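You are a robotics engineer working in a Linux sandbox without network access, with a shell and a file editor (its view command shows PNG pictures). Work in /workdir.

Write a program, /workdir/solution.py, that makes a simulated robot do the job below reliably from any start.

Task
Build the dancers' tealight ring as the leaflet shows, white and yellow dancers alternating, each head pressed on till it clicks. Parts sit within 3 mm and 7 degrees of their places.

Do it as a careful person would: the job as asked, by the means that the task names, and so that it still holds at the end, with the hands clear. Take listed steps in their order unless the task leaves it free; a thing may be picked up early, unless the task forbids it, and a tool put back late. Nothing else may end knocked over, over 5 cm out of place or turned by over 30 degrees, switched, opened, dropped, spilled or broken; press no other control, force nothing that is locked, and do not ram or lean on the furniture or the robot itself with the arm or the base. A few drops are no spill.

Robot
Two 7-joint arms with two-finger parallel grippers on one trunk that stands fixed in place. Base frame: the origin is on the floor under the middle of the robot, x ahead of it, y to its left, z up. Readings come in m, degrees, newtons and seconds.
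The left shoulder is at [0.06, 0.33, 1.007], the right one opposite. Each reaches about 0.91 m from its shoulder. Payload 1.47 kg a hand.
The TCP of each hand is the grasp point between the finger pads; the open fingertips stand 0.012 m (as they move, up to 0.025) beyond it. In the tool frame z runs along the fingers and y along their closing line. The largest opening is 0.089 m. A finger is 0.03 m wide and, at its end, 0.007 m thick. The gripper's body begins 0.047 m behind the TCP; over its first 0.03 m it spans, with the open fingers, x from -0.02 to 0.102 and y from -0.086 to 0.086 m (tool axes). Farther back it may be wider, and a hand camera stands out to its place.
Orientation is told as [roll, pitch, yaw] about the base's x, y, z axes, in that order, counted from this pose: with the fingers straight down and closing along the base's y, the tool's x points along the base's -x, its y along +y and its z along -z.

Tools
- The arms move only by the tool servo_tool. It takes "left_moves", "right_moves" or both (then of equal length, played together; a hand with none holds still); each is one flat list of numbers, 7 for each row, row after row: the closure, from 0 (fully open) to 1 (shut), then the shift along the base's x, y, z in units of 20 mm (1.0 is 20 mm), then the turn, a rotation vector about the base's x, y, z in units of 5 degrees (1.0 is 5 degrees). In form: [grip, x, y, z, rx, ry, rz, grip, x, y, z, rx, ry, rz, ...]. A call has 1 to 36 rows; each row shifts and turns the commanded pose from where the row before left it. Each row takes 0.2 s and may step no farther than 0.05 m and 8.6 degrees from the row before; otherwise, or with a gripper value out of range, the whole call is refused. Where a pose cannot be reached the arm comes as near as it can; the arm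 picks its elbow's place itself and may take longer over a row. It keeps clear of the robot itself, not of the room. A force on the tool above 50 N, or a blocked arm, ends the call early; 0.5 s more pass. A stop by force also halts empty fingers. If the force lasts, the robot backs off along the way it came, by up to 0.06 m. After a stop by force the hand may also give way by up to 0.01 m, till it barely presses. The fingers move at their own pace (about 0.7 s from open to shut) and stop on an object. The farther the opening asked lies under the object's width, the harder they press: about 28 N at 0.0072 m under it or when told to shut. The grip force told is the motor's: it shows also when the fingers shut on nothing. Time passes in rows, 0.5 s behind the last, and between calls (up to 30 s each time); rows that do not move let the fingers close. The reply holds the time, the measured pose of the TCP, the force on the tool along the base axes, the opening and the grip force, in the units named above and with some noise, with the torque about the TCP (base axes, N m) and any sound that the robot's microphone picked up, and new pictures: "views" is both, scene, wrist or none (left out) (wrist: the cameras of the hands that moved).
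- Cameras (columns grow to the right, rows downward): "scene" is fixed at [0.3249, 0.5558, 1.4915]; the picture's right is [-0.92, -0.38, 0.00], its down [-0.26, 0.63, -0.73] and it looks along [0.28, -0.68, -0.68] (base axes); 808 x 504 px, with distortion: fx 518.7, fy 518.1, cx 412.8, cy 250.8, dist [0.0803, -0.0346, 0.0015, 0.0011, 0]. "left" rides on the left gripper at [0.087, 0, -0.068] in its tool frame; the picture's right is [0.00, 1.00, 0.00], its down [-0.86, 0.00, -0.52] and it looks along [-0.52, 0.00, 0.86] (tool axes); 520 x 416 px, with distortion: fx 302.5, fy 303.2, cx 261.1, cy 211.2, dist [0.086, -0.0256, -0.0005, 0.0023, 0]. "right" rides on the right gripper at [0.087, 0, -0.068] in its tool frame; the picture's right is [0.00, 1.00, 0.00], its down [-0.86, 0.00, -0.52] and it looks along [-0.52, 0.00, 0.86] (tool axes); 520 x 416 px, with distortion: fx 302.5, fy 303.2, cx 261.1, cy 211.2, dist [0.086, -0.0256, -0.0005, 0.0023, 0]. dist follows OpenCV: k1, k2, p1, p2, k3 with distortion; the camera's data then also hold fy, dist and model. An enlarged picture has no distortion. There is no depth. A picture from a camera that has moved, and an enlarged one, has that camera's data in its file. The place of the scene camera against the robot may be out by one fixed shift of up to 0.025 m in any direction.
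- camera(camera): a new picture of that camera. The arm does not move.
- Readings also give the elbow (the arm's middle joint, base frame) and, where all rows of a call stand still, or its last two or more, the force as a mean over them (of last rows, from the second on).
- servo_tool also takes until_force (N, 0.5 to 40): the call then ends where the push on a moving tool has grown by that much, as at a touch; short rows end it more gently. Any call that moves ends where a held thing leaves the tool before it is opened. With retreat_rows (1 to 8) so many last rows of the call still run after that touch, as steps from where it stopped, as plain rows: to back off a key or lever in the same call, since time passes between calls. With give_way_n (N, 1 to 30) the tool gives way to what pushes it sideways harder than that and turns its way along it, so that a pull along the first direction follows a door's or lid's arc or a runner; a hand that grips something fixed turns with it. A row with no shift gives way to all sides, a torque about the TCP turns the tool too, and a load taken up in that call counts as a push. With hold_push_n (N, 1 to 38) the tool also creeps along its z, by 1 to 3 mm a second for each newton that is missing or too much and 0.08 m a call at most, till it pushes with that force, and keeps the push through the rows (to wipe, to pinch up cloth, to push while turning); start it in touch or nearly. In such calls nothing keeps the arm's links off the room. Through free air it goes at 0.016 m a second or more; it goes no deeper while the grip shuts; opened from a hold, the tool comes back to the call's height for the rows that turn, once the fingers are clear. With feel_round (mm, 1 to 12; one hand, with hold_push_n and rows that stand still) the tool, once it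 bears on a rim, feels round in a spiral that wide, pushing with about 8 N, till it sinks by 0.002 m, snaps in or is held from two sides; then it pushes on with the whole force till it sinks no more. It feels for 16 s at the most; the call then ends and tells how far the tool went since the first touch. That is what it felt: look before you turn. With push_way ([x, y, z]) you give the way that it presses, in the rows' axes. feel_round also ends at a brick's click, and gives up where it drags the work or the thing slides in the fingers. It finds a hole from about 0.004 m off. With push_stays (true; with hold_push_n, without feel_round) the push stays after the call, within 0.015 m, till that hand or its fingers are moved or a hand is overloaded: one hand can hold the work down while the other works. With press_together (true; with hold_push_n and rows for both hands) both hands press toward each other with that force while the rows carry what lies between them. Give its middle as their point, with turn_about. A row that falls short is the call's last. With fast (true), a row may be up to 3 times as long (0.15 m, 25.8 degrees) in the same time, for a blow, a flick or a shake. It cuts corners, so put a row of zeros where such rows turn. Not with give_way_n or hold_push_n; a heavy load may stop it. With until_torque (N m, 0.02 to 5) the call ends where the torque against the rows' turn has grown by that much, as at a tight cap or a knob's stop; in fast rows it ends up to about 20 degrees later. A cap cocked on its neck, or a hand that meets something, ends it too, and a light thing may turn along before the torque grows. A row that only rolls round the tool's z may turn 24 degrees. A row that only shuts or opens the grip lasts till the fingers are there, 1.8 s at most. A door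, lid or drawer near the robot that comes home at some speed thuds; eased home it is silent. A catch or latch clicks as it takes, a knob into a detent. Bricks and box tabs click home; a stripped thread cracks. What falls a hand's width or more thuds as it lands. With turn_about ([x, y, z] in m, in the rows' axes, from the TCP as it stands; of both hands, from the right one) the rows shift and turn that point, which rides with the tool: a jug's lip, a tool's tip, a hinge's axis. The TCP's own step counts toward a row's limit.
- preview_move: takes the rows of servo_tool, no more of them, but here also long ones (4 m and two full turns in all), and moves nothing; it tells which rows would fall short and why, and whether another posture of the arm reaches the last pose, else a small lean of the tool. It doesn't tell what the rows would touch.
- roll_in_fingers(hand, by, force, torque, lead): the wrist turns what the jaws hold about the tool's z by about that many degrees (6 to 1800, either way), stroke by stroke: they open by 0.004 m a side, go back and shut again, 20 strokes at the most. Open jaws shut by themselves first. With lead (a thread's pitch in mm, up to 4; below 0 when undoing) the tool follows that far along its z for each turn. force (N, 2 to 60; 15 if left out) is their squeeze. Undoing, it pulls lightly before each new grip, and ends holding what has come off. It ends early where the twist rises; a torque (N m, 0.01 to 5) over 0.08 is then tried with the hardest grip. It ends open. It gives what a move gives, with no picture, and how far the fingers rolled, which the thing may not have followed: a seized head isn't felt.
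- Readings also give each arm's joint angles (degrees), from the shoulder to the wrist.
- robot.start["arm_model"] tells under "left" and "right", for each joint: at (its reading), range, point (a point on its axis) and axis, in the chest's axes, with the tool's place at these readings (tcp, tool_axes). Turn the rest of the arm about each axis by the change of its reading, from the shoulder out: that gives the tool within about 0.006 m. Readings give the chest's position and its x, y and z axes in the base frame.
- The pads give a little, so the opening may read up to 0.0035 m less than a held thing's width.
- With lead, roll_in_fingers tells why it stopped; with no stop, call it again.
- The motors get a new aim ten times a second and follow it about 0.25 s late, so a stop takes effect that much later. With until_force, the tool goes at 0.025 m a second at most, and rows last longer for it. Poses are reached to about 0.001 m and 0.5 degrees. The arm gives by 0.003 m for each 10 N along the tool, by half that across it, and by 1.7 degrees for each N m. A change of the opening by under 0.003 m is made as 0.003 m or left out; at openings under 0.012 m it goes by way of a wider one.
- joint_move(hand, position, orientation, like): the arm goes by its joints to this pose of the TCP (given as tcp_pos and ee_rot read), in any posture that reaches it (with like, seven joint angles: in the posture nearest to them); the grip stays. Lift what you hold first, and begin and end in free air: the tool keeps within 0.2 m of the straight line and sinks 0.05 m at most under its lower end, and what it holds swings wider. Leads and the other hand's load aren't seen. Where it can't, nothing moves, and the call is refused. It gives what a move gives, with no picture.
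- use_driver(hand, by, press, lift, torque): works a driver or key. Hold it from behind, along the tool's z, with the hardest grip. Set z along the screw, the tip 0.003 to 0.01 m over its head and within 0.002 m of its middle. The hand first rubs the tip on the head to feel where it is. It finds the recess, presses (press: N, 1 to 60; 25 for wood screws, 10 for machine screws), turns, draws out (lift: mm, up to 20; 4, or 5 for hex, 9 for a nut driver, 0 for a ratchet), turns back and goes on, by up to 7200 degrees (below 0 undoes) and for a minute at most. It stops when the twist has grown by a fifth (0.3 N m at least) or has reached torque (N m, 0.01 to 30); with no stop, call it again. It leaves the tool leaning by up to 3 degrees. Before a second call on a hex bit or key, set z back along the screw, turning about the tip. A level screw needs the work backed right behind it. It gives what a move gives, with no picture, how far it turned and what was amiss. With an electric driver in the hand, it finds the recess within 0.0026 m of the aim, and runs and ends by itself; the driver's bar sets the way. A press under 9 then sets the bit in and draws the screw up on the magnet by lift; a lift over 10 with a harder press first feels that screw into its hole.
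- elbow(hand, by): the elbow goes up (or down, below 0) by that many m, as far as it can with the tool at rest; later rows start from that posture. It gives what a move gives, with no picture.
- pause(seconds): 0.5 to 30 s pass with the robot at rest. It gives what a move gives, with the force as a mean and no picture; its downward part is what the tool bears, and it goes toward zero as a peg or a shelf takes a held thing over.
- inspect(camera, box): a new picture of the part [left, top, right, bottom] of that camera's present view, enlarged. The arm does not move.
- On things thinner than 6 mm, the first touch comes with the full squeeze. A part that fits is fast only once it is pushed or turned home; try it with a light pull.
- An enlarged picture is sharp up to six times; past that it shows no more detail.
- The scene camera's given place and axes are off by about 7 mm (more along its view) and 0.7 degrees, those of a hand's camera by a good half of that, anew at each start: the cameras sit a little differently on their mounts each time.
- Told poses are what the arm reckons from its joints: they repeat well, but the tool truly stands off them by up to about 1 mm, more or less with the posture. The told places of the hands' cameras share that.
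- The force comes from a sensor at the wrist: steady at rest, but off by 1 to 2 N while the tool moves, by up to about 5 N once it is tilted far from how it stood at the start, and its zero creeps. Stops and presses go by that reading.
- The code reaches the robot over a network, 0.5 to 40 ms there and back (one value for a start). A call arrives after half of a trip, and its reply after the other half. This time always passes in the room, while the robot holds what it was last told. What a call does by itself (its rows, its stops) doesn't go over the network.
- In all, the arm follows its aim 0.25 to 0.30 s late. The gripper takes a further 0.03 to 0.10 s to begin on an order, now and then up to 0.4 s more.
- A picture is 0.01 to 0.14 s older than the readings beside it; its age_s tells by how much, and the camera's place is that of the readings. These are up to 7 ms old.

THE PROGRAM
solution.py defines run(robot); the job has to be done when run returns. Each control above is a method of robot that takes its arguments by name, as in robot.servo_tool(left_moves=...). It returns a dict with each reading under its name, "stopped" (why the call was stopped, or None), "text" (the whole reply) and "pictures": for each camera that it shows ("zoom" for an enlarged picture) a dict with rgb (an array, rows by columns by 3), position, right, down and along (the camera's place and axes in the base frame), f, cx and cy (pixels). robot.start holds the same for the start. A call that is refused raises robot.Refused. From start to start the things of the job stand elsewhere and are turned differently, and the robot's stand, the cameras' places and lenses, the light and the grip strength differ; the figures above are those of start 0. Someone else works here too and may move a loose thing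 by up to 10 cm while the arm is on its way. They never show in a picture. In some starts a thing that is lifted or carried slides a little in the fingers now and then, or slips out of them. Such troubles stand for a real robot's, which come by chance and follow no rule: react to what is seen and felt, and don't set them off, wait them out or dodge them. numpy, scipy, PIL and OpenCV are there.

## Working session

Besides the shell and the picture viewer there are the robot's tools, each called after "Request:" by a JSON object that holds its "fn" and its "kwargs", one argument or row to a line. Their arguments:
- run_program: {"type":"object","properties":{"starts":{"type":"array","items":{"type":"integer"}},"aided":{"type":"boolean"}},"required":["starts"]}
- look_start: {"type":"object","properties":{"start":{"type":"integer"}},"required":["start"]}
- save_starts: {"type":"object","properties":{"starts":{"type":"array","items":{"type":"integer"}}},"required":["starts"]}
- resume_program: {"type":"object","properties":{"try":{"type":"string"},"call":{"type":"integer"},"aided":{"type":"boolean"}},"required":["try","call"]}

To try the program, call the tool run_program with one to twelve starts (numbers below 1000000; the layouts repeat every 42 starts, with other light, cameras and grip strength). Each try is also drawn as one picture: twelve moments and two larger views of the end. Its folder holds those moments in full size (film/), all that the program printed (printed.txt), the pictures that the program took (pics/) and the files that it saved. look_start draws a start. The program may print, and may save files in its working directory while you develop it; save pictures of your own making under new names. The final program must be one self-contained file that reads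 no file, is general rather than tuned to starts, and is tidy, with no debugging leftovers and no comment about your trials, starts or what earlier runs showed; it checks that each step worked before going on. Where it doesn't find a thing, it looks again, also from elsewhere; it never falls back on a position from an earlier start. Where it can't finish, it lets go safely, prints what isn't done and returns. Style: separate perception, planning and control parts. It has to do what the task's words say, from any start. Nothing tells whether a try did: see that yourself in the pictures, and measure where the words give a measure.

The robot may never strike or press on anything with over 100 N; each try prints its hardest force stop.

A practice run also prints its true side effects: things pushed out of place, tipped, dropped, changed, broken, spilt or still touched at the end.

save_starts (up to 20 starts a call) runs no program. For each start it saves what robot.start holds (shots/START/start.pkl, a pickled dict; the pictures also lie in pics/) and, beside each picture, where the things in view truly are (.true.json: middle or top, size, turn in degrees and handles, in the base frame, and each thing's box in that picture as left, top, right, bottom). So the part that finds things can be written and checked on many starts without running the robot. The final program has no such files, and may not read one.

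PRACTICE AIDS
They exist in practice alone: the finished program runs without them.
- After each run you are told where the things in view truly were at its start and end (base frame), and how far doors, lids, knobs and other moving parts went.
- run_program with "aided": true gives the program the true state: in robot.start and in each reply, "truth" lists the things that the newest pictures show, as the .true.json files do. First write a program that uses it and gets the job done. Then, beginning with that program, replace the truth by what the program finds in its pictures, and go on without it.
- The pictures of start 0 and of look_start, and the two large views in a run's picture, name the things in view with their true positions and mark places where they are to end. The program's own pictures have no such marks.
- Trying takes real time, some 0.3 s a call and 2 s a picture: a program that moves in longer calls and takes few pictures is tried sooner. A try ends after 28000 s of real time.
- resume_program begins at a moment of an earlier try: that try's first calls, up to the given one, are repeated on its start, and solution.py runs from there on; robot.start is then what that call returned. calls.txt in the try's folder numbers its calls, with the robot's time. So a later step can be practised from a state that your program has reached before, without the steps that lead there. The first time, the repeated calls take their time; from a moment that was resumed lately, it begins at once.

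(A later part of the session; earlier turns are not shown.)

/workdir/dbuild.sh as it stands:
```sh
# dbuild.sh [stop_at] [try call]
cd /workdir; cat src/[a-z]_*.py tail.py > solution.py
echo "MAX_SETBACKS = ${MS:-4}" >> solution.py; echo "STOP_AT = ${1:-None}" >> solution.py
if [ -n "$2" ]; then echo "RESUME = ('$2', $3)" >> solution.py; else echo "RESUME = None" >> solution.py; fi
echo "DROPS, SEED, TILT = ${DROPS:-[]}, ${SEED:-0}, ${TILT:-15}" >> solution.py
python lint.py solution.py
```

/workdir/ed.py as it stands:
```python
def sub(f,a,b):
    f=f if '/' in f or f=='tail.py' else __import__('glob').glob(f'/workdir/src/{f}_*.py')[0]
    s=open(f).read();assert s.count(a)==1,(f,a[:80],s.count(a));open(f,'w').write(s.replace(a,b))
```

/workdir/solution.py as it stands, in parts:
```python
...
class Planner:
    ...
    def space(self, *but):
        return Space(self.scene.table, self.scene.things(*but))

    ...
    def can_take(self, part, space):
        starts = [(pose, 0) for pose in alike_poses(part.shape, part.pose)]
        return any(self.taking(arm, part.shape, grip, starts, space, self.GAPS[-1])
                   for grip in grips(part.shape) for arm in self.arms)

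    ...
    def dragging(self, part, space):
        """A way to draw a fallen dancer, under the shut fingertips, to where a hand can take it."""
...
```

```bash
cd /workdir && cat src/e_scene.py && cat tail.py
```

```text
class Scene:
    """All that is known of the table, of the ring so far and of the loose parts."""

    def __init__(self, views):
        self.table = Table(views)
        self.leaflet = best_of([fitted_level(LEAFLET, views, pose, 18 * MM) for pose
                                in large_candidates(LEAFLET, views, self.table, 12 * MM)], FOUND)
        self.disc = None
        self.filled, self.loose = [], []

    def at_seat(self, seat):
        return Thing(seat.shape, self.disc.pose @ seat.pose)

    def seated(self):
        return [self.at_seat(seat) for seat in self.filled]

    def things(self, *but):
        """All that stands on the table, but for the given things and the parts at the given seats."""
        seated = [self.at_seat(seat) for seat in self.filled if seat not in but]
        return [thing for thing in (self.leaflet, self.disc, *seated, *self.loose)
                if thing is not None and thing not in but]

    def among_others(self, views, *but):
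        """The views for fitting something that the other things may hide; the tube hides nothing."""
        return [view.among([thing for thing in self.things(*but) if thing.shape is not TUBE])
                for view in views]

    def is_listed(self, part, *but):
        """Whether a find is only another sight of a known thing."""
        return any(other.shape is part.shape and np.linalg.norm(other.middle - part.middle) < 12 * MM
                   for other in self.things(*but))

    def empty_seats(self):
        return [seat for seat in SEATS if seat not in self.filled]

    def needed(self, shape):
        return sum(seat.shape is shape for seat in self.empty_seats())

    def find_disc(self, views):
        """Looks for the disc with all that is on it: first where it was, then all over the table."""
        whole = Assembly(self.filled)
        found = self.disc and best_of([fitted_level(whole, views, self.disc.pose, 6 * MM)], SURE)
        if not found:
            poses = large_candidates(DISC, views, self.table, 6 * MM)
            if any(seat in SLOTS for seat in self.filled):
                turned = [pose @ Pose(rot=turn(UP, yaw)) for pose in poses[:1] for yaw in range(0, 360, 5)]
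                poses = sorted(turned, key=lambda pose: -judged(whole, views, pose, 3 * MM).score)[:4]
            poses += [self.disc.pose] if self.disc else []
            found = best_of([fitted_level(whole, views, pose, 9 * MM) for pose in poses], FOUND)
        if not found:
            raise Trouble("the disc is not in sight")
        self.disc = Thing(DISC, found.pose, found.score)

    def follow_disc(self, views):
        """Fits the disc anew where it was last seen."""
        found = fitted_level(Assembly(self.filled), views, self.disc.pose, 4 * MM)
        if found.score < FOUND:
            raise Trouble("the disc is not where it was")
        self.disc = Thing(DISC, found.pose, found.score)

    def seen_at_seat(self, seat, views, firm=False):
        """Fits the part at a seat; if firm, it is known to stand upright and fully home."""
        part = self.at_seat(seat)
        others = [self.disc] + [self.at_seat(other) for other in self.filled
                                if other not in (seat, seat.base) or seat.shape is TEALIGHT and other is RECESS]
        views = [view.among(others) for view in views]
        if firm:
            return refined(seat.shape, views, part.pose, (1.5 * MM, 1.5 * MM, 0.2 * MM), (0.3, 0.3, 3))
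        poses = [part.pose @ Pose(rot=turn(X_AXIS, lean)) for lean in ((0, 5, -5) if seat in SLOTS else (0,))]
        return best_of([refined(seat.shape, views, pose, 2 * MM, 3) for pose in poses], -1)

    def sought(self, shape, views, low, high, toppled=False):
        """Candidates for the loose parts of one kind."""
        count = self.needed(shape)
        poses = placed(shape, shape.standing(), (TABLE, MAT))
        if toppled:
            rots = shape.standing() if shape is HEAD else shape.toppled()
            poses = placed(shape, rots, (TABLE, MAT, TABLE + DISC.height))
        hiding = [thing.cloud[::11] for thing in (self.leaflet, *self.seated()) if thing]
        views = [view.behind(hiding) for view in views]
        found = find_parts(shape, views, low, high, poses, count) if count else []
        return [part for part in found if self.table.top[map_cells(part.middle)]]

    def sought_at_ring(self, shape, views):
        """Candidates for a part that has fallen beside the ring, onto it or into the tube."""
        rots = shape.standing() + ([] if shape is HEAD else shape.leaning() + shape.toppled())
        poses = placed(shape, rots, [TABLE] + [TABLE + top for top, _ in RING_TOPS])
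        centre, views = self.disc.middle, self.among_others(views, self.disc, self.leaflet)
        return find_parts(shape, views, centre - 0.12, centre + 0.12, poses, 1) if self.needed(shape) else []

    def list_loose(self, parts):
        """Keeps the best of the candidates that claim the same room, and gives back the others.

        Much looks like a head, so heads come last.
        """
        self.loose, others = [], []
        for part in sorted(parts, key=lambda part: 0.2 * (part.shape is HEAD) - 0.15 * (part.lean < 20)
                           - part.score):
            free = all(apart(part.middle, other.middle) > 0.35 * (part.shape.width + other.shape.width)
                       for other in (*self.loose, *self.seated()))
            (self.loose if free else others).append(part)
        return [part for part in others if not self.is_listed(part)]

    def clues(self, shape, views, known):
        return [Clues(view.among([thing for thing in known if thing.shape is not TUBE]), shape, known, self.table)
                for view in views]

    def sure_things(self, *but):
        return [thing for thing in self.things(self.disc, *but) if thing not in self.loose or thing.score > SURE]

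    def sought_fallen(self, shape, views, spare):
        """Candidates, in any attitude, that make up the count of one colour's dancers, or one more."""
        known, found, tried = self.sure_things(), [], []
        count = self.needed(shape) + spare - sum(part.shape is shape for part in self.loose if part in known)
        while self.needed(shape) and len(found) < count and len(tried) < count + 2:
            clues = self.clues(shape, views, known + found)
            tried.append(likeliest_place(clues, self.table, tried))
            fit = tumbled(clues, tried[-1])
            found += [fit] if fit and fit.score > 0.7 * FOUND else []
        return found

    def studied(self, part, views):
        """A loose part as close pictures show it, standing, leaning or toppled."""
        shape, views = part.shape, self.among_others(views, part)
        floors = self.table.floors(part.middle, shape.width / 2)
        floors += [TABLE + top for top, under in RING_TOPS
                   if apart(part.middle, self.disc.middle) < (under.width + shape.height) / 2]
        if shape is HEAD:
            return find_head_again(part, views, floors)
        fit = find_again(part, views, floors, shape.standing(), 7 * MM)
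        if isinstance(shape, Dancer):
            other = fit.score < 0.6 and tumbled(self.clues(shape, views, self.sure_things(part)), part.middle)
        else:
            other = (fit.score < 0.78 or fit.lean > 8) and find_again(
                part, views, floors, shape.toppled() + shape.leaning(), 10 * MM)
        return max(fit, other or fit, key=lambda thing: thing.score + 0.04 * (thing.lean < 20))

    def confirmed(self, part, pose, view):
        """The pose of a part that is about to be taken, from one more picture."""
        views = self.among_others([view], part)
        twist = 0.05 if isinstance(part.shape, Round) else (0.2, 0.2, 0.7)
        for reach, least in ((3 * MM, FOUND), (7 * MM, SURE)):
            seen = refined(part.shape, views, pose, (2 * MM, 2 * MM, 0.2 * MM), twist, reach)
            if agreement(part.shape, views, seen.pose, NO_SHIFT, 0.5 * MM)[0] > least:
                return seen.pose
        raise Trouble(f"the {part.shape.name} is not where it was")

    def aim(self, seat, view, held):
        """Where a seat is now, going by the disc or by the part that guides into the seat."""
        views = [view.behind([held.cloud[::5]])]
        self.follow_disc(views)
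        if seat.base is None:
            views = [views[0].among([part for part in self.seated() if part.shape is not TUBE])]
            return fitted_level(DISC, views, self.disc.pose, 1.5 * MM).pose @ seat.pose
        pose, base = self.at_seat(seat).pose, self.seen_at_seat(seat.base, views, firm=True)
        shift = base.pose.to_world(seat.base.pose.to_local(seat.pose.pos)) - pose.pos
        return pose.shifted(at_height(shift, 0)) if base.score > FOUND else pose

    def holds(self, seat, views, least=FOUND):
        """Whether the pictures show a seat's part in its place, and in no other pose much better."""
        firm, free = (self.seen_at_seat(seat, views, firm) for firm in (True, False))
        place = self.at_seat(seat).middle
        astray = free.lean > 3 or max(apart(free.middle, place), free.middle[2] - place[2]) > 2 * MM
        return (firm.score > least and not (astray and free.score > firm.score + 0.2)
                and min(apart(fit.middle, place) for fit in (firm, free)) < 2.5 * MM)

    def replace(self, part, by=None):
        self.loose = [other for other in self.loose if other is not part] + ([by] if by else [])


def squared(pose, shape):
    """A part's pose in the tool's frame once the pads have centred it between them."""
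    if shape is DISC:
        return pose
    middle = pose.to_world(shape.middle)
    normal = pose.rot[:, 1] if isinstance(shape, Dancer) else pose.axis
    across, along = abs(normal[1]) > 0.5, abs(normal[1]) < 0.87
    rot = swing_onto(normal, unit(normal * (along, across, along)))
    return pose.turned(rot, middle).shifted(-Y_AXIS * middle[1])


def in_hand(part, view):
    """Fits a held part in the picture of the hand that holds it.

    It may have slid down or up or swung between the pads; each needs its lead in score to be believed.
    """
    shape, views, tool = part.shape, [view.between_fingers()], view.tool

    def fitted(swings, slides):
        shifts, rated = np.outer(slides, -way_out(tool) * MM), []
        for swing in swings:
            pose = part.pose.turned(turn(tool.rot[:, 1], swing), tool.to_world(UP * 0.018))
            scores = agreement(shape, views, pose, shifts, 0.6 * MM)
            rated.append(Thing(shape, pose.shifted(shifts[scores.argmax()]), scores.max()))
        return refined(shape, views, best_of(rated, -1).pose, (0.4 * MM, 0.3 * MM, MM), (0.1, 0.7, 0.1),
                       reach=2 * MM, axes=tool.rot)

    fits = [(fitted([0], [0]), 0), (fitted([0], np.arange(2, 20, 0.7)), 0.06),
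            (fitted([0], np.arange(-12, -2, 0.7)), 0.15)]
    if shape is not HEAD:
        fits.append((fitted(range(-24, 25, 2), np.arange(-1, 2)), 0.15))
    return max(fits, key=lambda entry: entry[0].score - entry[1])[0]


# ---------------------------------------------------------------- development only
import pickle, time, sys, traceback, os
_LOG = open("log.txt", "w")
_REC = []
_ST = {"n": 0, "truth": {}, "job": None, "clock": 0, "t0": time.time()}
_NAMES = {'slotted disc': [DISC], 'dancer': [WHITE, YELLOW], 'brass holder': [HOLDER], 'battery tealight': [TEALIGHT], 'clear tube shade': [TUBE], 'bead head': [HEAD]}
_SHAPES = {s.name: s for s in (DISC, LEAFLET, HOLDER, TEALIGHT, TUBE, HEAD, WHITE, YELLOW)}
np.set_printoptions(precision=4, suppress=True, linewidth=200)


def LOG(*a):
    print(f"[{_ST['n']:3d} {_ST['clock']:6.1f}]", *a, file=_LOG, flush=True)


def _pk(t):
    return None if t is None else (t.shape.name, t.pose.pos, t.pose.rot, t.score)


def _up(t):
    return None if t is None else Thing(_SHAPES[t[0]], Pose(t[1], t[2]), t[3])


def _err(t):
    if t is None:
        return "None"
    c = t.pose.to_world(UP * (0.0225 if t.shape is TEALIGHT else t.shape.height / 2))
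    tr = [q for q in _ST["truth"].values() if t.shape in _NAMES.get(q["name"], [])] if _ST["truth"] else []
    s = f"{t.shape.name} {np.round(c, 4)} lean {t.lean:.1f} yaw {bearing(t.pose.rot[:, 0]):.1f} sc {t.score:.2f}"
    if tr:
        q = min(tr, key=lambda q: np.linalg.norm(c - q["centre"]))
        s += f" | err {np.round((c - q['centre']) * 1e3, 1)} tilt {q['tilt']} yaw {q['yaw']}"
    return s


def _state(job):
    sc = job.scene
    d = {"eyes": [(a.eye.mount.pos, a.eye.mount.rot, a.eye.table_tint, 0) for a in job.arms],
         "closure": [a.closure for a in job.arms],
         "held": [a.held and (_pk(a.held.part), a.held.width) for a in job.arms],
         "job": {k: v for k, v in vars(job).items() if isinstance(v, (int, bool, float, str))},
         "lost": job.lost and job.lost.name,
         "clicked": [SEATS.index(s) for s in job.clicked],
         "unpressed": [SEATS.index(s) for s in job.unpressed]}
    if sc is not None:
        d.update(leaflet=_pk(sc.leaflet), disc=_pk(sc.disc), loose=[_pk(t) for t in sc.loose],
                 filled=[SEATS.index(s) for s in sc.filled])
    return d


def _restore(job, d, table):
    for a, (p, r, t, _), c, h in zip(job.arms, d["eyes"], d["closure"], d["held"]):
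        a.eye.mount, a.eye.table_tint, a.closure = Pose(p, r), t, c
        a.held = h and Held(_up(h[0]), h[1])
    vars(job).update(d["job"])
    job.lost = d["lost"] and _SHAPES[d["lost"]]
    job.unpressed = [SEATS[k] for k in d["unpressed"]]
    job.clicked = {SEATS[k] for k in d.get("clicked", [])}
    sc = job.scene = Scene.__new__(Scene)
    sc.table = Table.__new__(Table)
    vars(sc.table).update(table)
    sc.table.inland = depths(sc.table.top)
    sc.leaflet, sc.disc, sc.loose = _up(d["leaflet"]), _up(d["disc"]), [_up(t) for t in d["loose"]]
    sc.filled = [SEATS[k] for k in d["filled"]]
    job.planner = Planner(sc, job.arms)


class _Robot:
    def __init__(self, robot):
        self._r, self.start, self.Refused = robot, dict(robot.start), robot.Refused

    def __getattr__(self, name):
        def call(**kw):
            _ST["n"] += 1
            try:
                r = getattr(self._r, name)(**kw)
            except self.Refused as e:
                LOG("REFUSED", name, e, {k: v if isinstance(v, str) else np.round(v, 3) for k, v in kw.items()}, [np.round(a.angles) for a in _ST["job"].arms])
                raise
            _ST["clock"] = r.get("clock", _ST["clock"])
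            if r.get("pictures") and r.get("truth"):
                tr = r["truth"]["things"] if isinstance(r["truth"], dict) else r["truth"]
                _ST["truth"] = dict(enumerate(tr))
            h = kw.get("hand") or kw.get("camera") or ("left" if "left_moves" in kw else "right")
            for line in r.get("text", "").splitlines():
                if ":" not in line and line.strip() and name not in ("camera", "inspect"):
                    LOG("!!!! TEXT", line[:200], [np.round(r.get(x + "_joint angles", [])) for x in ("left", "right")])
            if name not in ("camera", "inspect"):
                mv = kw.get(h + "_moves")
                what = f"{len(mv)//7}r g{mv[0]:.2f} d{np.round(np.array(mv[1:4])*len(mv)/7*20,1)}" if mv else ""
                opt = {k: v for k, v in kw.items() if k in ("until_force", "hold_push_n", "feel_round", "give_way_n")}
                LOG("    .", name[:5], h[0], what, opt or "", "->", np.array(r[h + "_tcp_pos"]), "F", np.array(r[h + "_wrist_force"]),
                    "w", r[h + "_gripper_width"], (r.get("stopped") or "")[:70], r.get("heard") or "")
            return r
        return call


def _wrap(owner, name, show):
    f = getattr(owner, name) if not isinstance(owner, dict) else owner[name]

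    def g(*a, **k):
        t = time.process_time()
        try:
            r = f(*a, **k)
        except Trouble as e:
            LOG(name, "TROUBLE", e)
            raise
        LOG(name, show(r, *a), f"({time.process_time() - t:.1f}s)")
        return r
    if isinstance(owner, dict):
        owner[name] = g
    else:
        setattr(owner, name, g)


def _ap(a):
    return f"[{np.round(a.tool.pos, 3)} tilt {angle_between(a.tool.axis, -UP):.0f} cam {bearing(a.tool.rot[:, 0]):.0f} c{a.cost:.0f}]"


def _tr(r, *a):
    return r and f"{r.arm.hand} grip {np.round(r.grip.tool.pos * 1e3)} pitch {np.degrees(np.arcsin(r.grip.tool.rot[2, 0])):.0f} open {r.opening:.3f} {_ap(r.pick)} {_ap(r.put)}"


_wrap(Scene, "find_disc", lambda r, s, *a: _err(s.disc) + " ; " + _err(s.leaflet))
_wrap(Scene, "follow_disc", lambda r, s, *a: _err(s.disc))
_wrap(Scene, "list_loose", lambda r, s, *a: "".join("\n        " + _err(t).split(" |")[0] for t in s.loose))
_wrap(Scene, "sought_fallen", lambda r, *a: [_err(t).split(" |")[0] for t in r])
_wrap(Scene, "studied", lambda r, *a: _err(r))
_wrap(Scene, "seen_at_seat", lambda r, *a: _err(r))
_wrap(Scene, "confirmed", lambda r, s, p, *a: _err(Thing(p.shape, r)))
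_wrap(Scene, "holds", lambda r, *a: r)
_wrap(globals(), "in_hand", lambda r, p, v, *a: _err(r) + f" change {np.round((r.pose.pos - p.pose.pos) @ v.tool.rot * 1e3, 1)}")
_wrap(globals(), "calibrate", lambda r, v, *a: f"{len(v)} views {_err(r)} mount {v[0].eye.mount.pos * 1e3} {turn_between(np.eye(3), v[0].eye.mount.rot)}")
_wrap(globals(), "with_hole_known", lambda r, h, v: f"{r and round(r.lean)} " + str([[(round(a), round(float(hole_darkness(w, h, e)), 2)) for w in v for a in [angle_between(h.pose.axis * (2 * e - 1), w.pose.pos - h.middle)] if a < 70] for e in (0, 1)]))
_wrap(Planner, "transfer", _tr)
_wrap(Planner, "shifting", _tr)
_wrap(Planner, "hindrances", lambda r, *a: [(o.shape.name, np.round(o.middle, 2), bool(s)) for o, s in r])
_wrap(Planner, "dragging", lambda r, s, p, *a: r and f"{r[0].hand} {_ap(r[1])} by {np.round(r[2].middle - p.middle, 3)}")
_wrap(Planner, "disc_place", lambda r, *a: r)
_wrap(Planner, "two_lookouts", lambda r, *a: r[0].hand)
_wrap(Planner, "pressing", lambda r, *a: r[0].hand + _ap(r[1]))
_look = Arm.look


def _look2(self, *a, **k):
    v = _look(self, *a, **k)
    job = _ST["job"]
    _REC.append(dict(n=_ST["n"], hand=self.hand, tool=(v.tool.pos, v.tool.rot), opening=self.opening, tag=(lambda f: f.f_back.f_code.co_name if f.f_code.co_name == "looks" else f.f_code.co_name)(sys._getframe(1)),
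                     state=_state(job), truth=list(_ST["truth"].values())))
    LOG("    look", _REC[-1]["tag"])
    return v


Arm.look = _look2
_step = Job.step
_STATES = {}


def _step2(self):
    if self.acquainted:
        _STATES[_ST["n"]] = _state(self)
        LOG("==== STEP filled", len(self.scene.filled), "real", round(time.time() - _ST["t0"]))
        if STOP_AT is not None and len(self.scene.filled) >= STOP_AT and not self.unpressed:
            return False
    try:
        return _step(self)
    except Trouble as e:
        LOG("!!!! TROUBLE", e, "@", "/".join(f.name for f in traceback.extract_tb(e.__traceback__)[2:] if f.name != "g"))
        if self.setbacks >= MAX_SETBACKS:
            raise SystemExit
        raise


Job.step = _step2
_insert = Job.insert
_DICE = {}
_print = print


def print(*a, **k):
    if "file" in k or not str(a[0]).startswith("Setback"):
        _print(*a, **k)


def _insert2(self, arm, seat, approach):
    k = SEATS.index(seat)
    if "rng" not in _DICE:
        _DICE["rng"] = np.random.default_rng(int(abs(self.arms[0].robot.start["left_tcp_pos"][0]) * 1e4) + SEED)
        _DICE["todo"] = {int(_DICE["rng"].choice(g)) for g in DROPS}
    if k in _DICE["todo"]:
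        _DICE["todo"].discard(k)
        rng = _DICE["rng"]
        self.travel(arm, Stand(arm.pose, arm.angles))
        f = float(np.clip(rng.uniform(-0.45, 1.08), 0, 1))
        angles = arm.angles + f * (approach.hover.angles - arm.angles)
        pose = arm.kinematics.chain(angles)[0].shifted(UP * 0.01)
        pose = Pose(pose.pos, turn(heading(rng.uniform(0, 360)), rng.uniform(0, TILT)) @ pose.rot)
        arm.swing(Stand(pose, angles))
        LOG("DEV DROP", seat.shape.name, "at", round(f, 2), arm.load().middle)
        arm.open_to(arm.opening + 0.012)
        raise Trouble(f"DEV dropped {seat.shape.name}", seat.shape)
    return _insert(self, arm, seat, approach)


Job.insert = _insert2


def run(robot):
    rb = _Robot(robot)
    old = None
    if RESUME:
        old = pickle.load(open(f"/workdir/runs/{RESUME[0]}/rec.pkl", "rb"))
        for k in ("arm_model", "pictures"):
            rb.start[k] = old["start"][k]
        _ST["n"] = RESUME[1]
    job = _ST["job"] = Job(rb)
    if old:
        _restore(job, old["states"][RESUME[1]], old["table"])
        for a in job.arms:
            a.note(old["start"])
            a.lens = a.view(old["start"]["pictures"][a.hand])
            a.note(rb.start)
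        job.setbacks = job.failures = 0
    try:
        job.work()
    except SystemExit:
        pass
    except BaseException:
        LOG(traceback.format_exc())
        print(traceback.format_exc()[-200:])
    finally:
        LOG("END real", round(time.time() - _ST["t0"]))
        print("filled", job.scene and len(job.scene.filled), "calls", _ST["n"], "clock", _ST["clock"], "real", round(time.time() - _ST["t0"]))
        pickle.dump(dict(looks=_REC, states=_STATES, table=job.scene and vars(job.scene.table),
                         start=old["start"] if old else {k: v for k, v in rb.start.items() if k != "pictures"} | {"pictures": {h: rb.start["pictures"][h] for h in ("left", "right")}}), open("rec.pkl", "wb"))
```

```bash
cd /workdir && python - <<'E'
from ed import sub
sub('f', '''        Nothing is to be taken out of the ring in vain.
        """''', '''        Nothing is to be taken out of the ring in vain, nor while there is another way to try.
        """''')
sub('f', '''        if not (self.can_take(part, cleared) or self.dragging(part, cleared)):
            seats = []
''', '''        hopeful = self.restlessness < 75 and self.can_take(part, self.space(part))
        if hopeful or not (self.can_take(part, cleared) or self.dragging(part, cleared)):
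            seats = []
''')
E
MS=14 bash dbuild.sh && tail -4 solution.py
```

```text
MAX_SETBACKS = 14
STOP_AT = None
RESUME = None
DROPS, SEED, TILT = [], 0, 15
```

Request:
{"fn": "run_program", "kwargs": {
  "starts": [173,174,177,178,179,180,181,182,183,184]
}}

```text
start 173: the program ran to its end; ended at 636 s after 498 calls; force stops 0; side effects: none; picture: runs/039_start173/film.png
truly, at the start (base frame, m): slotted disc middle [0.489, 0.049, 0.749], turned -102.0 degrees; dancer middle [0.439, 0.342, 0.791], turned -103.0 degrees; dancer middle [0.507, 0.327, 0.791], turned -103.0 degrees; dancer middle [0.575, 0.312, 0.791], turned -103.0 degrees; dancer middle [0.555, 0.224, 0.791], turned -103.0 degrees; dancer middle [0.487, 0.239, 0.791], turned -103.0 degrees; dancer middle [0.419, 0.255, 0.791], turned -103.0 degrees; brass holder middle [0.352, -0.164, 0.752], turned 40.0 degrees; battery tealight middle [0.342, -0.307, 0.763], turned -59.0 degrees; clear tube shade middle [0.427, -0.399, 0.777], turned -67.0 degrees; bead head middle [0.353, 0.038, 0.749], turned 41.0 degrees; bead head middle [0.362, -0.225, 0.749], turned 168.0 degrees; bead head middle [0.63, -0.139, 0.749], turned 4.0 degrees; bead head middle [0.701, -0.212, 0.749], turned 85.0 degrees; bead head middle [0.47, -0.23, 0.757], turned -90.0 degrees; bead head middle [0.593, -0.416, 0.749], turned 153.0 degrees
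truly, at the end (base frame, m): slotted disc middle [0.489, 0.049, 0.749], turned -102.0 degrees; dancer middle [0.53, 0.094, 0.791], turned 138.0 degrees; dancer middle [0.471, 0.107, 0.791], turned -162.0 degrees; dancer middle [0.508, -0.009, 0.791], turned -162.0 degrees; dancer middle [0.549, 0.036, 0.791], turned 78.0 degrees; dancer middle [0.43, 0.062, 0.791], turned 78.0 degrees; dancer middle [0.448, 0.004, 0.791], turned 137.0 degrees; brass holder middle [0.489, 0.049, 0.76], turned 58.0 degrees; battery tealight middle [0.49, 0.05, 0.775], turned -15.0 degrees; clear tube shade middle [0.49, 0.05, 0.795], turned -5.0 degrees; bead head middle [0.508, -0.009, 0.834], turned 133.0 degrees; bead head middle [0.53, 0.094, 0.834], turned -142.0 degrees; bead head middle [0.471, 0.107, 0.834], turned -159.0 degrees; bead head middle [0.448, 0.004, 0.834], turned -149.0 degrees; bead head middle [0.549, 0.036, 0.834], turned -84.0 degrees; bead head middle [0.43, 0.062, 0.834], turned -175.0 degrees
The ring is built.
filled 15 calls 498 clock 635.6 real 871

start 174: the program ran to its end; ended at 658 s after 528 calls; force stops 0; side effects: none; picture: runs/039_start174/film.png
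truly, at the start (base frame, m): slotted disc middle [0.521, -0.044, 0.749], turned -85.0 degrees; dancer middle [0.407, 0.279, 0.791], turned -88.0 degrees; dancer middle [0.477, 0.281, 0.791], turned -88.0 degrees; dancer middle [0.547, 0.284, 0.791], turned -88.0 degrees; dancer middle [0.55, 0.194, 0.791], turned -88.0 degrees; dancer middle [0.48, 0.191, 0.791], turned -88.0 degrees; dancer middle [0.41, 0.189, 0.791], turned -88.0 degrees; brass holder middle [0.524, -0.202, 0.76], turned -78.0 degrees; battery tealight middle [0.45, -0.395, 0.767], turned -28.0 degrees; clear tube shade middle [0.58, -0.253, 0.785], turned -78.0 degrees; bead head middle [0.405, -0.239, 0.757], turned 62.0 degrees; bead head middle [0.359, -0.15, 0.749], turned 76.0 degrees; bead head middle [0.356, -0.346, 0.749], turned 68.0 degrees; bead head middle [0.345, -0.021, 0.749], turned 105.0 degrees; bead head middle [0.482, -0.274, 0.757], turned -78.0 degrees; bead head middle [0.631, -0.388, 0.749], turned 3.0 degrees
truly, at the end (base frame, m): slotted disc middle [0.521, -0.044, 0.749], turned -85.0 degrees; dancer middle [0.582, -0.038, 0.791], turned -84.0 degrees; dancer middle [0.547, 0.011, 0.791], turned -25.0 degrees; dancer middle [0.496, -0.1, 0.791], turned -25.0 degrees; dancer middle [0.557, -0.094, 0.791], turned 35.0 degrees; dancer middle [0.486, 0.005, 0.791], turned 36.0 degrees; dancer middle [0.46, -0.05, 0.791], turned -84.0 degrees; brass holder middle [0.521, -0.044, 0.76], turned -29.0 degrees; battery tealight middle [0.521, -0.044, 0.775], turned 82.0 degrees; clear tube shade middle [0.521, -0.045, 0.795], turned -44.0 degrees; bead head middle [0.547, 0.011, 0.834], turned 117.0 degrees; bead head middle [0.46, -0.05, 0.834], turned 92.0 degrees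; bead head middle [0.486, 0.005, 0.834], turned 166.0 degrees; bead head middle [0.557, -0.094, 0.834], turned 13.0 degrees; bead head middle [0.496, -0.1, 0.834], turned -90.0 degrees; bead head middle [0.582, -0.038, 0.834], turned 82.0 degrees
The ring is built.
filled 15 calls 528 clock 657.5 real 878

start 177: the program ran to its end; ended at 684 s after 530 calls; force stops 0; side effects: none; picture: runs/039_start177/film.png
truly, at the start (base frame, m): slotted disc middle [0.685, 0.076, 0.749], turned -71.0 degrees; dancer middle [0.565, 0.409, 0.791], turned -102.0 degrees; dancer middle [0.633, 0.395, 0.791], turned -102.0 degrees; dancer middle [0.702, 0.38, 0.791], turned -102.0 degrees; dancer middle [0.683, 0.292, 0.791], turned -102.0 degrees; dancer middle [0.615, 0.307, 0.791], turned -102.0 degrees; dancer middle [0.546, 0.321, 0.791], turned -102.0 degrees; brass holder middle [0.487, -0.219, 0.752], turned 133.0 degrees; battery tealight middle [0.571, -0.328, 0.763], turned 55.0 degrees; clear tube shade middle [0.685, -0.34, 0.777], turned -94.0 degrees; bead head middle [0.712, -0.263, 0.757], turned -174.0 degrees; bead head middle [0.483, -0.032, 0.749], turned 110.0 degrees; bead head middle [0.494, -0.131, 0.749], turned 22.0 degrees; bead head middle [0.822, -0.218, 0.749], turned -33.0 degrees; bead head middle [0.62, -0.18, 0.757], turned -90.0 degrees; bead head middle [0.496, 0.06, 0.749], turned 65.0 degrees
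truly, at the end (base frame, m): slotted disc middle [0.601, 0.025, 0.749], turned -71.0 degrees; dancer middle [0.659, 0.044, 0.791], turned 109.0 degrees; dancer middle [0.613, 0.085, 0.791], turned 169.0 degrees; dancer middle [0.589, -0.035, 0.791], turned 169.0 degrees; dancer middle [0.543, 0.006, 0.791], turned 108.0 degrees; dancer middle [0.556, 0.065, 0.791], turned -131.0 degrees; dancer middle [0.647, -0.015, 0.791], turned -131.0 degrees; brass holder middle [0.601, 0.025, 0.76], turned 151.0 degrees; battery tealight middle [0.601, 0.026, 0.775], turned 96.0 degrees; clear tube shade middle [0.602, 0.025, 0.795], turned -56.0 degrees; bead head middle [0.613, 0.085, 0.834], turned -108.0 degrees; bead head middle [0.589, -0.035, 0.834], turned -129.0 degrees; bead head middle [0.556, 0.065, 0.834], turned 73.0 degrees; bead head middle [0.543, 0.006, 0.834], turned -41.0 degrees; bead head middle [0.647, -0.015, 0.834], turned -117.0 degrees; bead head middle [0.659, 0.044, 0.834], turned 66.0 degrees
The ring is built.
filled 15 calls 530 clock 684.4 real 942

start 178: the program ran to its end; ended at 734 s after 566 calls; force stops 0; side effects: none; picture: runs/039_start178/film.png
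truly, at the start (base frame, m): slotted disc middle [0.649, 0.031, 0.749], turned -70.0 degrees; dancer middle [0.558, 0.313, 0.791], turned -83.0 degrees; dancer middle [0.628, 0.322, 0.791], turned -83.0 degrees; dancer middle [0.697, 0.331, 0.791], turned -83.0 degrees; dancer middle [0.709, 0.242, 0.791], turned -83.0 degrees; dancer middle [0.639, 0.233, 0.791], turned -83.0 degrees; dancer middle [0.57, 0.224, 0.791], turned -83.0 degrees; brass holder middle [0.876, -0.327, 0.752], turned -66.0 degrees; battery tealight middle [0.908, -0.23, 0.763], turned 135.0 degrees; clear tube shade middle [0.586, -0.397, 0.777], turned -165.0 degrees; bead head middle [0.478, -0.052, 0.749], turned -89.0 degrees; bead head middle [0.469, 0.066, 0.749], turned -175.0 degrees; bead head middle [0.715, -0.422, 0.749], turned -32.0 degrees; bead head middle [0.501, -0.153, 0.749], turned -159.0 degrees; bead head middle [0.62, -0.23, 0.757], turned -90.0 degrees; bead head middle [0.509, -0.216, 0.749], turned 114.0 degrees
truly, at the end (base frame, m): slotted disc middle [0.602, 0.021, 0.749], turned -70.0 degrees; dancer middle [0.66, 0.042, 0.791], turned -70.0 degrees; dancer middle [0.613, 0.081, 0.791], turned -10.0 degrees; dancer middle [0.556, 0.06, 0.791], turned 50.0 degrees; dancer middle [0.649, -0.018, 0.791], turned 50.0 degrees; dancer middle [0.592, -0.039, 0.791], turned -10.0 degrees; dancer middle [0.545, 0.0, 0.791], turned -70.0 degrees; brass holder middle [0.603, 0.021, 0.76], turned 18.0 degrees; battery tealight middle [0.603, 0.021, 0.775], turned 107.0 degrees; clear tube shade middle [0.603, 0.021, 0.795], turned -129.0 degrees; bead head middle [0.556, 0.06, 0.834], turned 3.0 degrees; bead head middle [0.66, 0.042, 0.834], turned -20.0 degrees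; bead head middle [0.592, -0.039, 0.834], turned -15.0 degrees; bead head middle [0.613, 0.081, 0.834], turned -114.0 degrees; bead head middle [0.649, -0.018, 0.834], turned -111.0 degrees; bead head middle [0.545, 0.0, 0.834], turned 100.0 degrees
The ring is built.
filled 15 calls 566 clock 734.0 real 934

start 179: the program ran to its end; ended at 714 s after 548 calls; force stops 0; side effects: none; picture: runs/039_start179/film.png
truly, at the start (base frame, m): slotted disc middle [0.585, 0.047, 0.749], turned -76.0 degrees; dancer middle [0.491, 0.334, 0.791], turned -99.0 degrees; dancer middle [0.56, 0.323, 0.791], turned -99.0 degrees; dancer middle [0.629, 0.312, 0.791], turned -99.0 degrees; dancer middle [0.615, 0.223, 0.791], turned -99.0 degrees; dancer middle [0.546, 0.234, 0.791], turned -99.0 degrees; dancer middle [0.476, 0.245, 0.791], turned -99.0 degrees; brass holder middle [0.403, 0.026, 0.752], turned 179.0 degrees; battery tealight middle [0.752, -0.299, 0.763], turned -141.0 degrees; clear tube shade middle [0.681, -0.389, 0.777], turned -56.0 degrees; bead head middle [0.413, -0.182, 0.749], turned -20.0 degrees; bead head middle [0.409, -0.302, 0.749], turned -42.0 degrees; bead head middle [0.538, -0.438, 0.749], turned -164.0 degrees; bead head middle [0.701, -0.221, 0.749], turned -159.0 degrees; bead head middle [0.52, -0.23, 0.757], turned -90.0 degrees; bead head middle [0.405, -0.126, 0.749], turned -50.0 degrees
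truly, at the end (base frame, m): slotted disc middle [0.587, 0.046, 0.749], turned -77.0 degrees; dancer middle [0.646, 0.06, 0.791], turned 103.0 degrees; dancer middle [0.605, 0.104, 0.791], turned 164.0 degrees; dancer middle [0.57, -0.013, 0.791], turned 163.0 degrees; dancer middle [0.629, 0.002, 0.791], turned 43.0 degrees; dancer middle [0.545, 0.09, 0.791], turned 44.0 degrees; dancer middle [0.528, 0.032, 0.791], turned -77.0 degrees; brass holder middle [0.587, 0.046, 0.76], turned -167.0 degrees; battery tealight middle [0.586, 0.047, 0.775], turned -109.0 degrees; clear tube shade middle [0.587, 0.047, 0.795], turned -27.0 degrees; bead head middle [0.605, 0.104, 0.834], turned -7.0 degrees; bead head middle [0.545, 0.09, 0.834], turned 52.0 degrees; bead head middle [0.646, 0.06, 0.834], turned -125.0 degrees; bead head middle [0.528, 0.032, 0.834], turned -119.0 degrees; bead head middle [0.629, 0.001, 0.834], turned -121.0 degrees; bead head middle [0.57, -0.013, 0.834], turned -85.0 degrees
The ring is built.
filled 15 calls 548 clock 714.0 real 931

start 180: the program ran to its end; ended at 666 s after 524 calls; force stops 0; side effects: none; picture: runs/039_start180/film.png
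truly, at the start (base frame, m): slotted disc middle [0.537, 0.082, 0.749], turned -117.0 degrees; dancer middle [0.478, 0.36, 0.791], turned -77.0 degrees; dancer middle [0.546, 0.376, 0.791], turned -77.0 degrees; dancer middle [0.614, 0.392, 0.791], turned -77.0 degrees; dancer middle [0.635, 0.305, 0.791], turned -77.0 degrees; dancer middle [0.567, 0.289, 0.791], turned -77.0 degrees; dancer middle [0.498, 0.273, 0.791], turned -77.0 degrees; brass holder middle [0.755, -0.2, 0.752], turned -157.0 degrees; battery tealight middle [0.398, -0.169, 0.763], turned 90.0 degrees; clear tube shade middle [0.655, -0.285, 0.782], turned 59.0 degrees; bead head middle [0.398, -0.042, 0.749], turned 161.0 degrees; bead head middle [0.532, -0.383, 0.749], turned 110.0 degrees; bead head middle [0.402, -0.243, 0.749], turned -17.0 degrees; bead head middle [0.682, -0.102, 0.749], turned 107.0 degrees; bead head middle [0.52, -0.18, 0.757], turned -90.0 degrees; bead head middle [0.402, 0.015, 0.749], turned 9.0 degrees
truly, at the end (base frame, m): slotted disc middle [0.537, 0.082, 0.749], turned -117.0 degrees; dancer middle [0.589, 0.115, 0.791], turned -58.0 degrees; dancer middle [0.535, 0.143, 0.791], turned 2.0 degrees; dancer middle [0.483, 0.11, 0.791], turned -117.0 degrees; dancer middle [0.591, 0.053, 0.791], turned -117.0 degrees; dancer middle [0.54, 0.021, 0.791], turned 3.0 degrees; dancer middle [0.486, 0.049, 0.791], turned -57.0 degrees; brass holder middle [0.538, 0.082, 0.76], turned -138.0 degrees; battery tealight middle [0.537, 0.083, 0.775], turned 110.0 degrees; clear tube shade middle [0.538, 0.082, 0.795], turned 156.0 degrees; bead head middle [0.54, 0.021, 0.834], turned -169.0 degrees; bead head middle [0.483, 0.11, 0.834], turned -174.0 degrees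; bead head middle [0.589, 0.115, 0.834], turned -1.0 degrees; bead head middle [0.486, 0.049, 0.834], turned -56.0 degrees; bead head middle [0.535, 0.143, 0.834], turned -41.0 degrees; bead head middle [0.591, 0.053, 0.834], turned 95.0 degrees
The ring is built.
filled 15 calls 524 clock 665.8 real 921

start 181: the program ran to its end; ended at 630 s after 495 calls; force stops 0; side effects: none; picture: runs/039_start181/film.png
truly, at the start (base frame, m): slotted disc middle [0.587, 0.011, 0.749], turned -92.0 degrees; dancer middle [0.483, 0.332, 0.791], turned -92.0 degrees; dancer middle [0.553, 0.33, 0.791], turned -92.0 degrees; dancer middle [0.623, 0.328, 0.791], turned -92.0 degrees; dancer middle [0.62, 0.238, 0.791], turned -92.0 degrees; dancer middle [0.55, 0.24, 0.791], turned -92.0 degrees; dancer middle [0.48, 0.242, 0.791], turned -92.0 degrees; brass holder middle [0.403, -0.175, 0.752], turned 58.0 degrees; battery tealight middle [0.401, -0.053, 0.763], turned -51.0 degrees; clear tube shade middle [0.754, -0.255, 0.777], turned -4.0 degrees; bead head middle [0.709, -0.177, 0.749], turned -129.0 degrees; bead head middle [0.422, -0.376, 0.749], turned -98.0 degrees; bead head middle [0.464, -0.376, 0.749], turned -59.0 degrees; bead head middle [0.41, 0.144, 0.749], turned 44.0 degrees; bead head middle [0.52, -0.23, 0.757], turned -90.0 degrees; bead head middle [0.387, 0.054, 0.749], turned -36.0 degrees
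truly, at the end (base frame, m): slotted disc middle [0.588, 0.011, 0.749], turned -92.0 degrees; dancer middle [0.649, 0.008, 0.791], turned 88.0 degrees; dancer middle [0.527, 0.013, 0.791], turned 88.0 degrees; dancer middle [0.556, -0.041, 0.791], turned 148.0 degrees; dancer middle [0.617, -0.043, 0.791], turned 28.0 degrees; dancer middle [0.559, 0.064, 0.791], turned 28.0 degrees; dancer middle [0.62, 0.063, 0.791], turned -32.0 degrees; brass holder middle [0.588, 0.011, 0.76], turned 58.0 degrees; battery tealight middle [0.588, 0.011, 0.775], turned -70.0 degrees; clear tube shade middle [0.589, 0.011, 0.795], turned 10.0 degrees; bead head middle [0.527, 0.013, 0.834], turned -73.0 degrees; bead head middle [0.62, 0.063, 0.834], turned -24.0 degrees; bead head middle [0.556, -0.041, 0.834], turned -1.0 degrees; bead head middle [0.559, 0.064, 0.834], turned 1.0 degrees; bead head middle [0.617, -0.043, 0.834], turned -18.0 degrees; bead head middle [0.649, 0.008, 0.834], turned 3.0 degrees
The ring is built.
filled 15 calls 495 clock 630.4 real 896

start 182: the program ran to its end; ended at 633 s after 502 calls; force stops 0; side effects: none; picture: runs/039_start182/film.png
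truly, at the start (base frame, m): slotted disc middle [0.636, -0.066, 0.749], turned -80.0 degrees; dancer middle [0.492, 0.213, 0.791], turned -73.0 degrees; dancer middle [0.558, 0.234, 0.791], turned -73.0 degrees; dancer middle [0.625, 0.255, 0.791], turned -73.0 degrees; dancer middle [0.652, 0.169, 0.791], turned -73.0 degrees; dancer middle [0.585, 0.148, 0.791], turned -73.0 degrees; dancer middle [0.519, 0.127, 0.791], turned -73.0 degrees; brass holder middle [0.625, -0.268, 0.76], turned -90.0 degrees; battery tealight middle [0.625, -0.392, 0.77], turned -90.0 degrees; clear tube shade middle [0.557, -0.52, 0.777], turned 117.0 degrees; bead head middle [0.446, -0.248, 0.749], turned 63.0 degrees; bead head middle [0.439, -0.437, 0.749], turned 30.0 degrees; bead head middle [0.773, -0.421, 0.749], turned -100.0 degrees; bead head middle [0.698, -0.472, 0.749], turned 106.0 degrees; bead head middle [0.57, -0.33, 0.757], turned -90.0 degrees; bead head middle [0.452, -0.355, 0.749], turned -156.0 degrees
truly, at the end (base frame, m): slotted disc middle [0.581, -0.012, 0.749], turned -80.0 degrees; dancer middle [0.641, -0.002, 0.791], turned -80.0 degrees; dancer middle [0.602, 0.045, 0.791], turned -20.0 degrees; dancer middle [0.542, 0.034, 0.791], turned 40.0 degrees; dancer middle [0.62, -0.059, 0.791], turned 40.0 degrees; dancer middle [0.56, -0.07, 0.791], turned -20.0 degrees; dancer middle [0.521, -0.023, 0.791], turned -80.0 degrees; brass holder middle [0.581, -0.012, 0.76], turned -66.0 degrees; battery tealight middle [0.582, -0.012, 0.775], turned -54.0 degrees; clear tube shade middle [0.581, -0.012, 0.795], turned 164.0 degrees; bead head middle [0.602, 0.045, 0.834], turned 117.0 degrees; bead head middle [0.641, -0.002, 0.834], turned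 53.0 degrees; bead head middle [0.56, -0.07, 0.834], turned -43.0 degrees; bead head middle [0.542, 0.034, 0.834], turned 84.0 degrees; bead head middle [0.521, -0.023, 0.834], turned -74.0 degrees; bead head middle [0.62, -0.059, 0.834], turned 166.0 degrees
The ring is built.
filled 15 calls 502 clock 633.4 real 831

start 183: the program ran to its end; ended at 622 s after 503 calls; force stops 0; side effects: none; picture: runs/039_start183/film.png
truly, at the start (base frame, m): slotted disc middle [0.561, 0.021, 0.749], turned -101.0 degrees; dancer middle [0.47, 0.339, 0.791], turned -94.0 degrees; dancer middle [0.539, 0.334, 0.791], turned -94.0 degrees; dancer middle [0.609, 0.328, 0.791], turned -94.0 degrees; dancer middle [0.603, 0.239, 0.791], turned -94.0 degrees; dancer middle [0.533, 0.244, 0.791], turned -94.0 degrees; dancer middle [0.463, 0.249, 0.791], turned -94.0 degrees; brass holder middle [0.393, -0.141, 0.752], turned -50.0 degrees; battery tealight middle [0.642, -0.377, 0.763], turned 73.0 degrees; clear tube shade middle [0.41, 0.013, 0.777], turned 144.0 degrees; bead head middle [0.419, -0.292, 0.749], turned 20.0 degrees; bead head middle [0.407, -0.246, 0.749], turned 39.0 degrees; bead head middle [0.545, -0.407, 0.749], turned -129.0 degrees; bead head middle [0.383, -0.065, 0.749], turned 71.0 degrees; bead head middle [0.52, -0.23, 0.757], turned -90.0 degrees; bead head middle [0.818, -0.255, 0.749], turned 158.0 degrees
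truly, at the end (base frame, m): slotted disc middle [0.562, 0.021, 0.749], turned -101.0 degrees; dancer middle [0.603, 0.067, 0.791], turned 139.0 degrees; dancer middle [0.543, 0.079, 0.791], turned -162.0 degrees; dancer middle [0.581, -0.037, 0.791], turned -162.0 degrees; dancer middle [0.622, 0.009, 0.791], turned -101.0 degrees; dancer middle [0.502, 0.033, 0.791], turned -101.0 degrees; dancer middle [0.522, -0.025, 0.791], turned -41.0 degrees; brass holder middle [0.562, 0.021, 0.76], turned -41.0 degrees; battery tealight middle [0.562, 0.021, 0.775], turned 109.0 degrees; clear tube shade middle [0.562, 0.021, 0.795], turned 163.0 degrees; bead head middle [0.502, 0.033, 0.834], turned 14.0 degrees; bead head middle [0.543, 0.079, 0.834], turned 49.0 degrees; bead head middle [0.603, 0.067, 0.834], turned -40.0 degrees; bead head middle [0.622, 0.009, 0.834], turned 45.0 degrees; bead head middle [0.522, -0.025, 0.834], turned -68.0 degrees; bead head middle [0.581, -0.037, 0.834], turned -175.0 degrees
The ring is built.
filled 15 calls 503 clock 622.5 real 876

start 184: the program ran to its end; ended at 946 s after 694 calls; force stops 0; side effects: none; picture: runs/039_start184/film.png
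truly, at the start (base frame, m): slotted disc middle [0.717, 0.1, 0.749], turned -56.0 degrees; dancer middle [0.623, 0.38, 0.791], turned -86.0 degrees; dancer middle [0.693, 0.385, 0.791], turned -86.0 degrees; dancer middle [0.763, 0.389, 0.791], turned -86.0 degrees; dancer middle [0.768, 0.299, 0.791], turned -86.0 degrees; dancer middle [0.699, 0.295, 0.791], turned -86.0 degrees; dancer middle [0.629, 0.291, 0.791], turned -86.0 degrees; brass holder middle [0.558, -0.19, 0.752], turned 162.0 degrees; battery tealight middle [0.894, -0.233, 0.763], turned 116.0 degrees; clear tube shade middle [0.779, -0.174, 0.785], turned -92.0 degrees; bead head middle [0.634, -0.261, 0.757], turned -90.0 degrees; bead head middle [0.835, -0.348, 0.749], turned -8.0 degrees; bead head middle [0.544, 0.03, 0.749], turned 45.0 degrees; bead head middle [0.555, 0.226, 0.749], turned 57.0 degrees; bead head middle [0.679, -0.171, 0.757], turned -92.0 degrees; bead head middle [0.768, -0.287, 0.749], turned 167.0 degrees
truly, at the end (base frame, m): slotted disc middle [0.595, 0.031, 0.749], turned -56.0 degrees; dancer middle [0.646, 0.065, 0.791], turned 124.0 degrees; dancer middle [0.545, -0.004, 0.791], turned 124.0 degrees; dancer middle [0.6, -0.03, 0.791], turned -176.0 degrees; dancer middle [0.651, 0.004, 0.791], turned -116.0 degrees; dancer middle [0.54, 0.057, 0.791], turned -116.0 degrees; dancer middle [0.591, 0.092, 0.791], turned 4.0 degrees; brass holder middle [0.595, 0.031, 0.76], turned -176.0 degrees; battery tealight middle [0.596, 0.031, 0.775], turned 9.0 degrees; clear tube shade middle [0.595, 0.032, 0.795], turned -73.0 degrees; bead head middle [0.591, 0.092, 0.834], turned -57.0 degrees; bead head middle [0.6, -0.03, 0.834], turned 11.0 degrees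; bead head middle [0.646, 0.065, 0.834], turned 42.0 degrees; bead head middle [0.54, 0.057, 0.834], turned 44.0 degrees; bead head middle [0.651, 0.004, 0.834], turned -104.0 degrees; bead head middle [0.545, -0.004, 0.834], turned -138.0 degrees
The ring is built.
filled 15 calls 694 clock 946.0 real 1171
```

```bash
cd /workdir && for s in 173 174 177 178 179 180 181 182 183 184; do echo == $s; grep -a '!!!!' runs/039_start$s/log.txt | cut -c1-200; done
```

```text
== 173
== 174
== 177
== 178
== 179
[ 91  128.6] !!!! TROUBLE the tealight is not where it was @ fill/pick/confirmed
== 180
== 181
== 182
== 183
== 184
```

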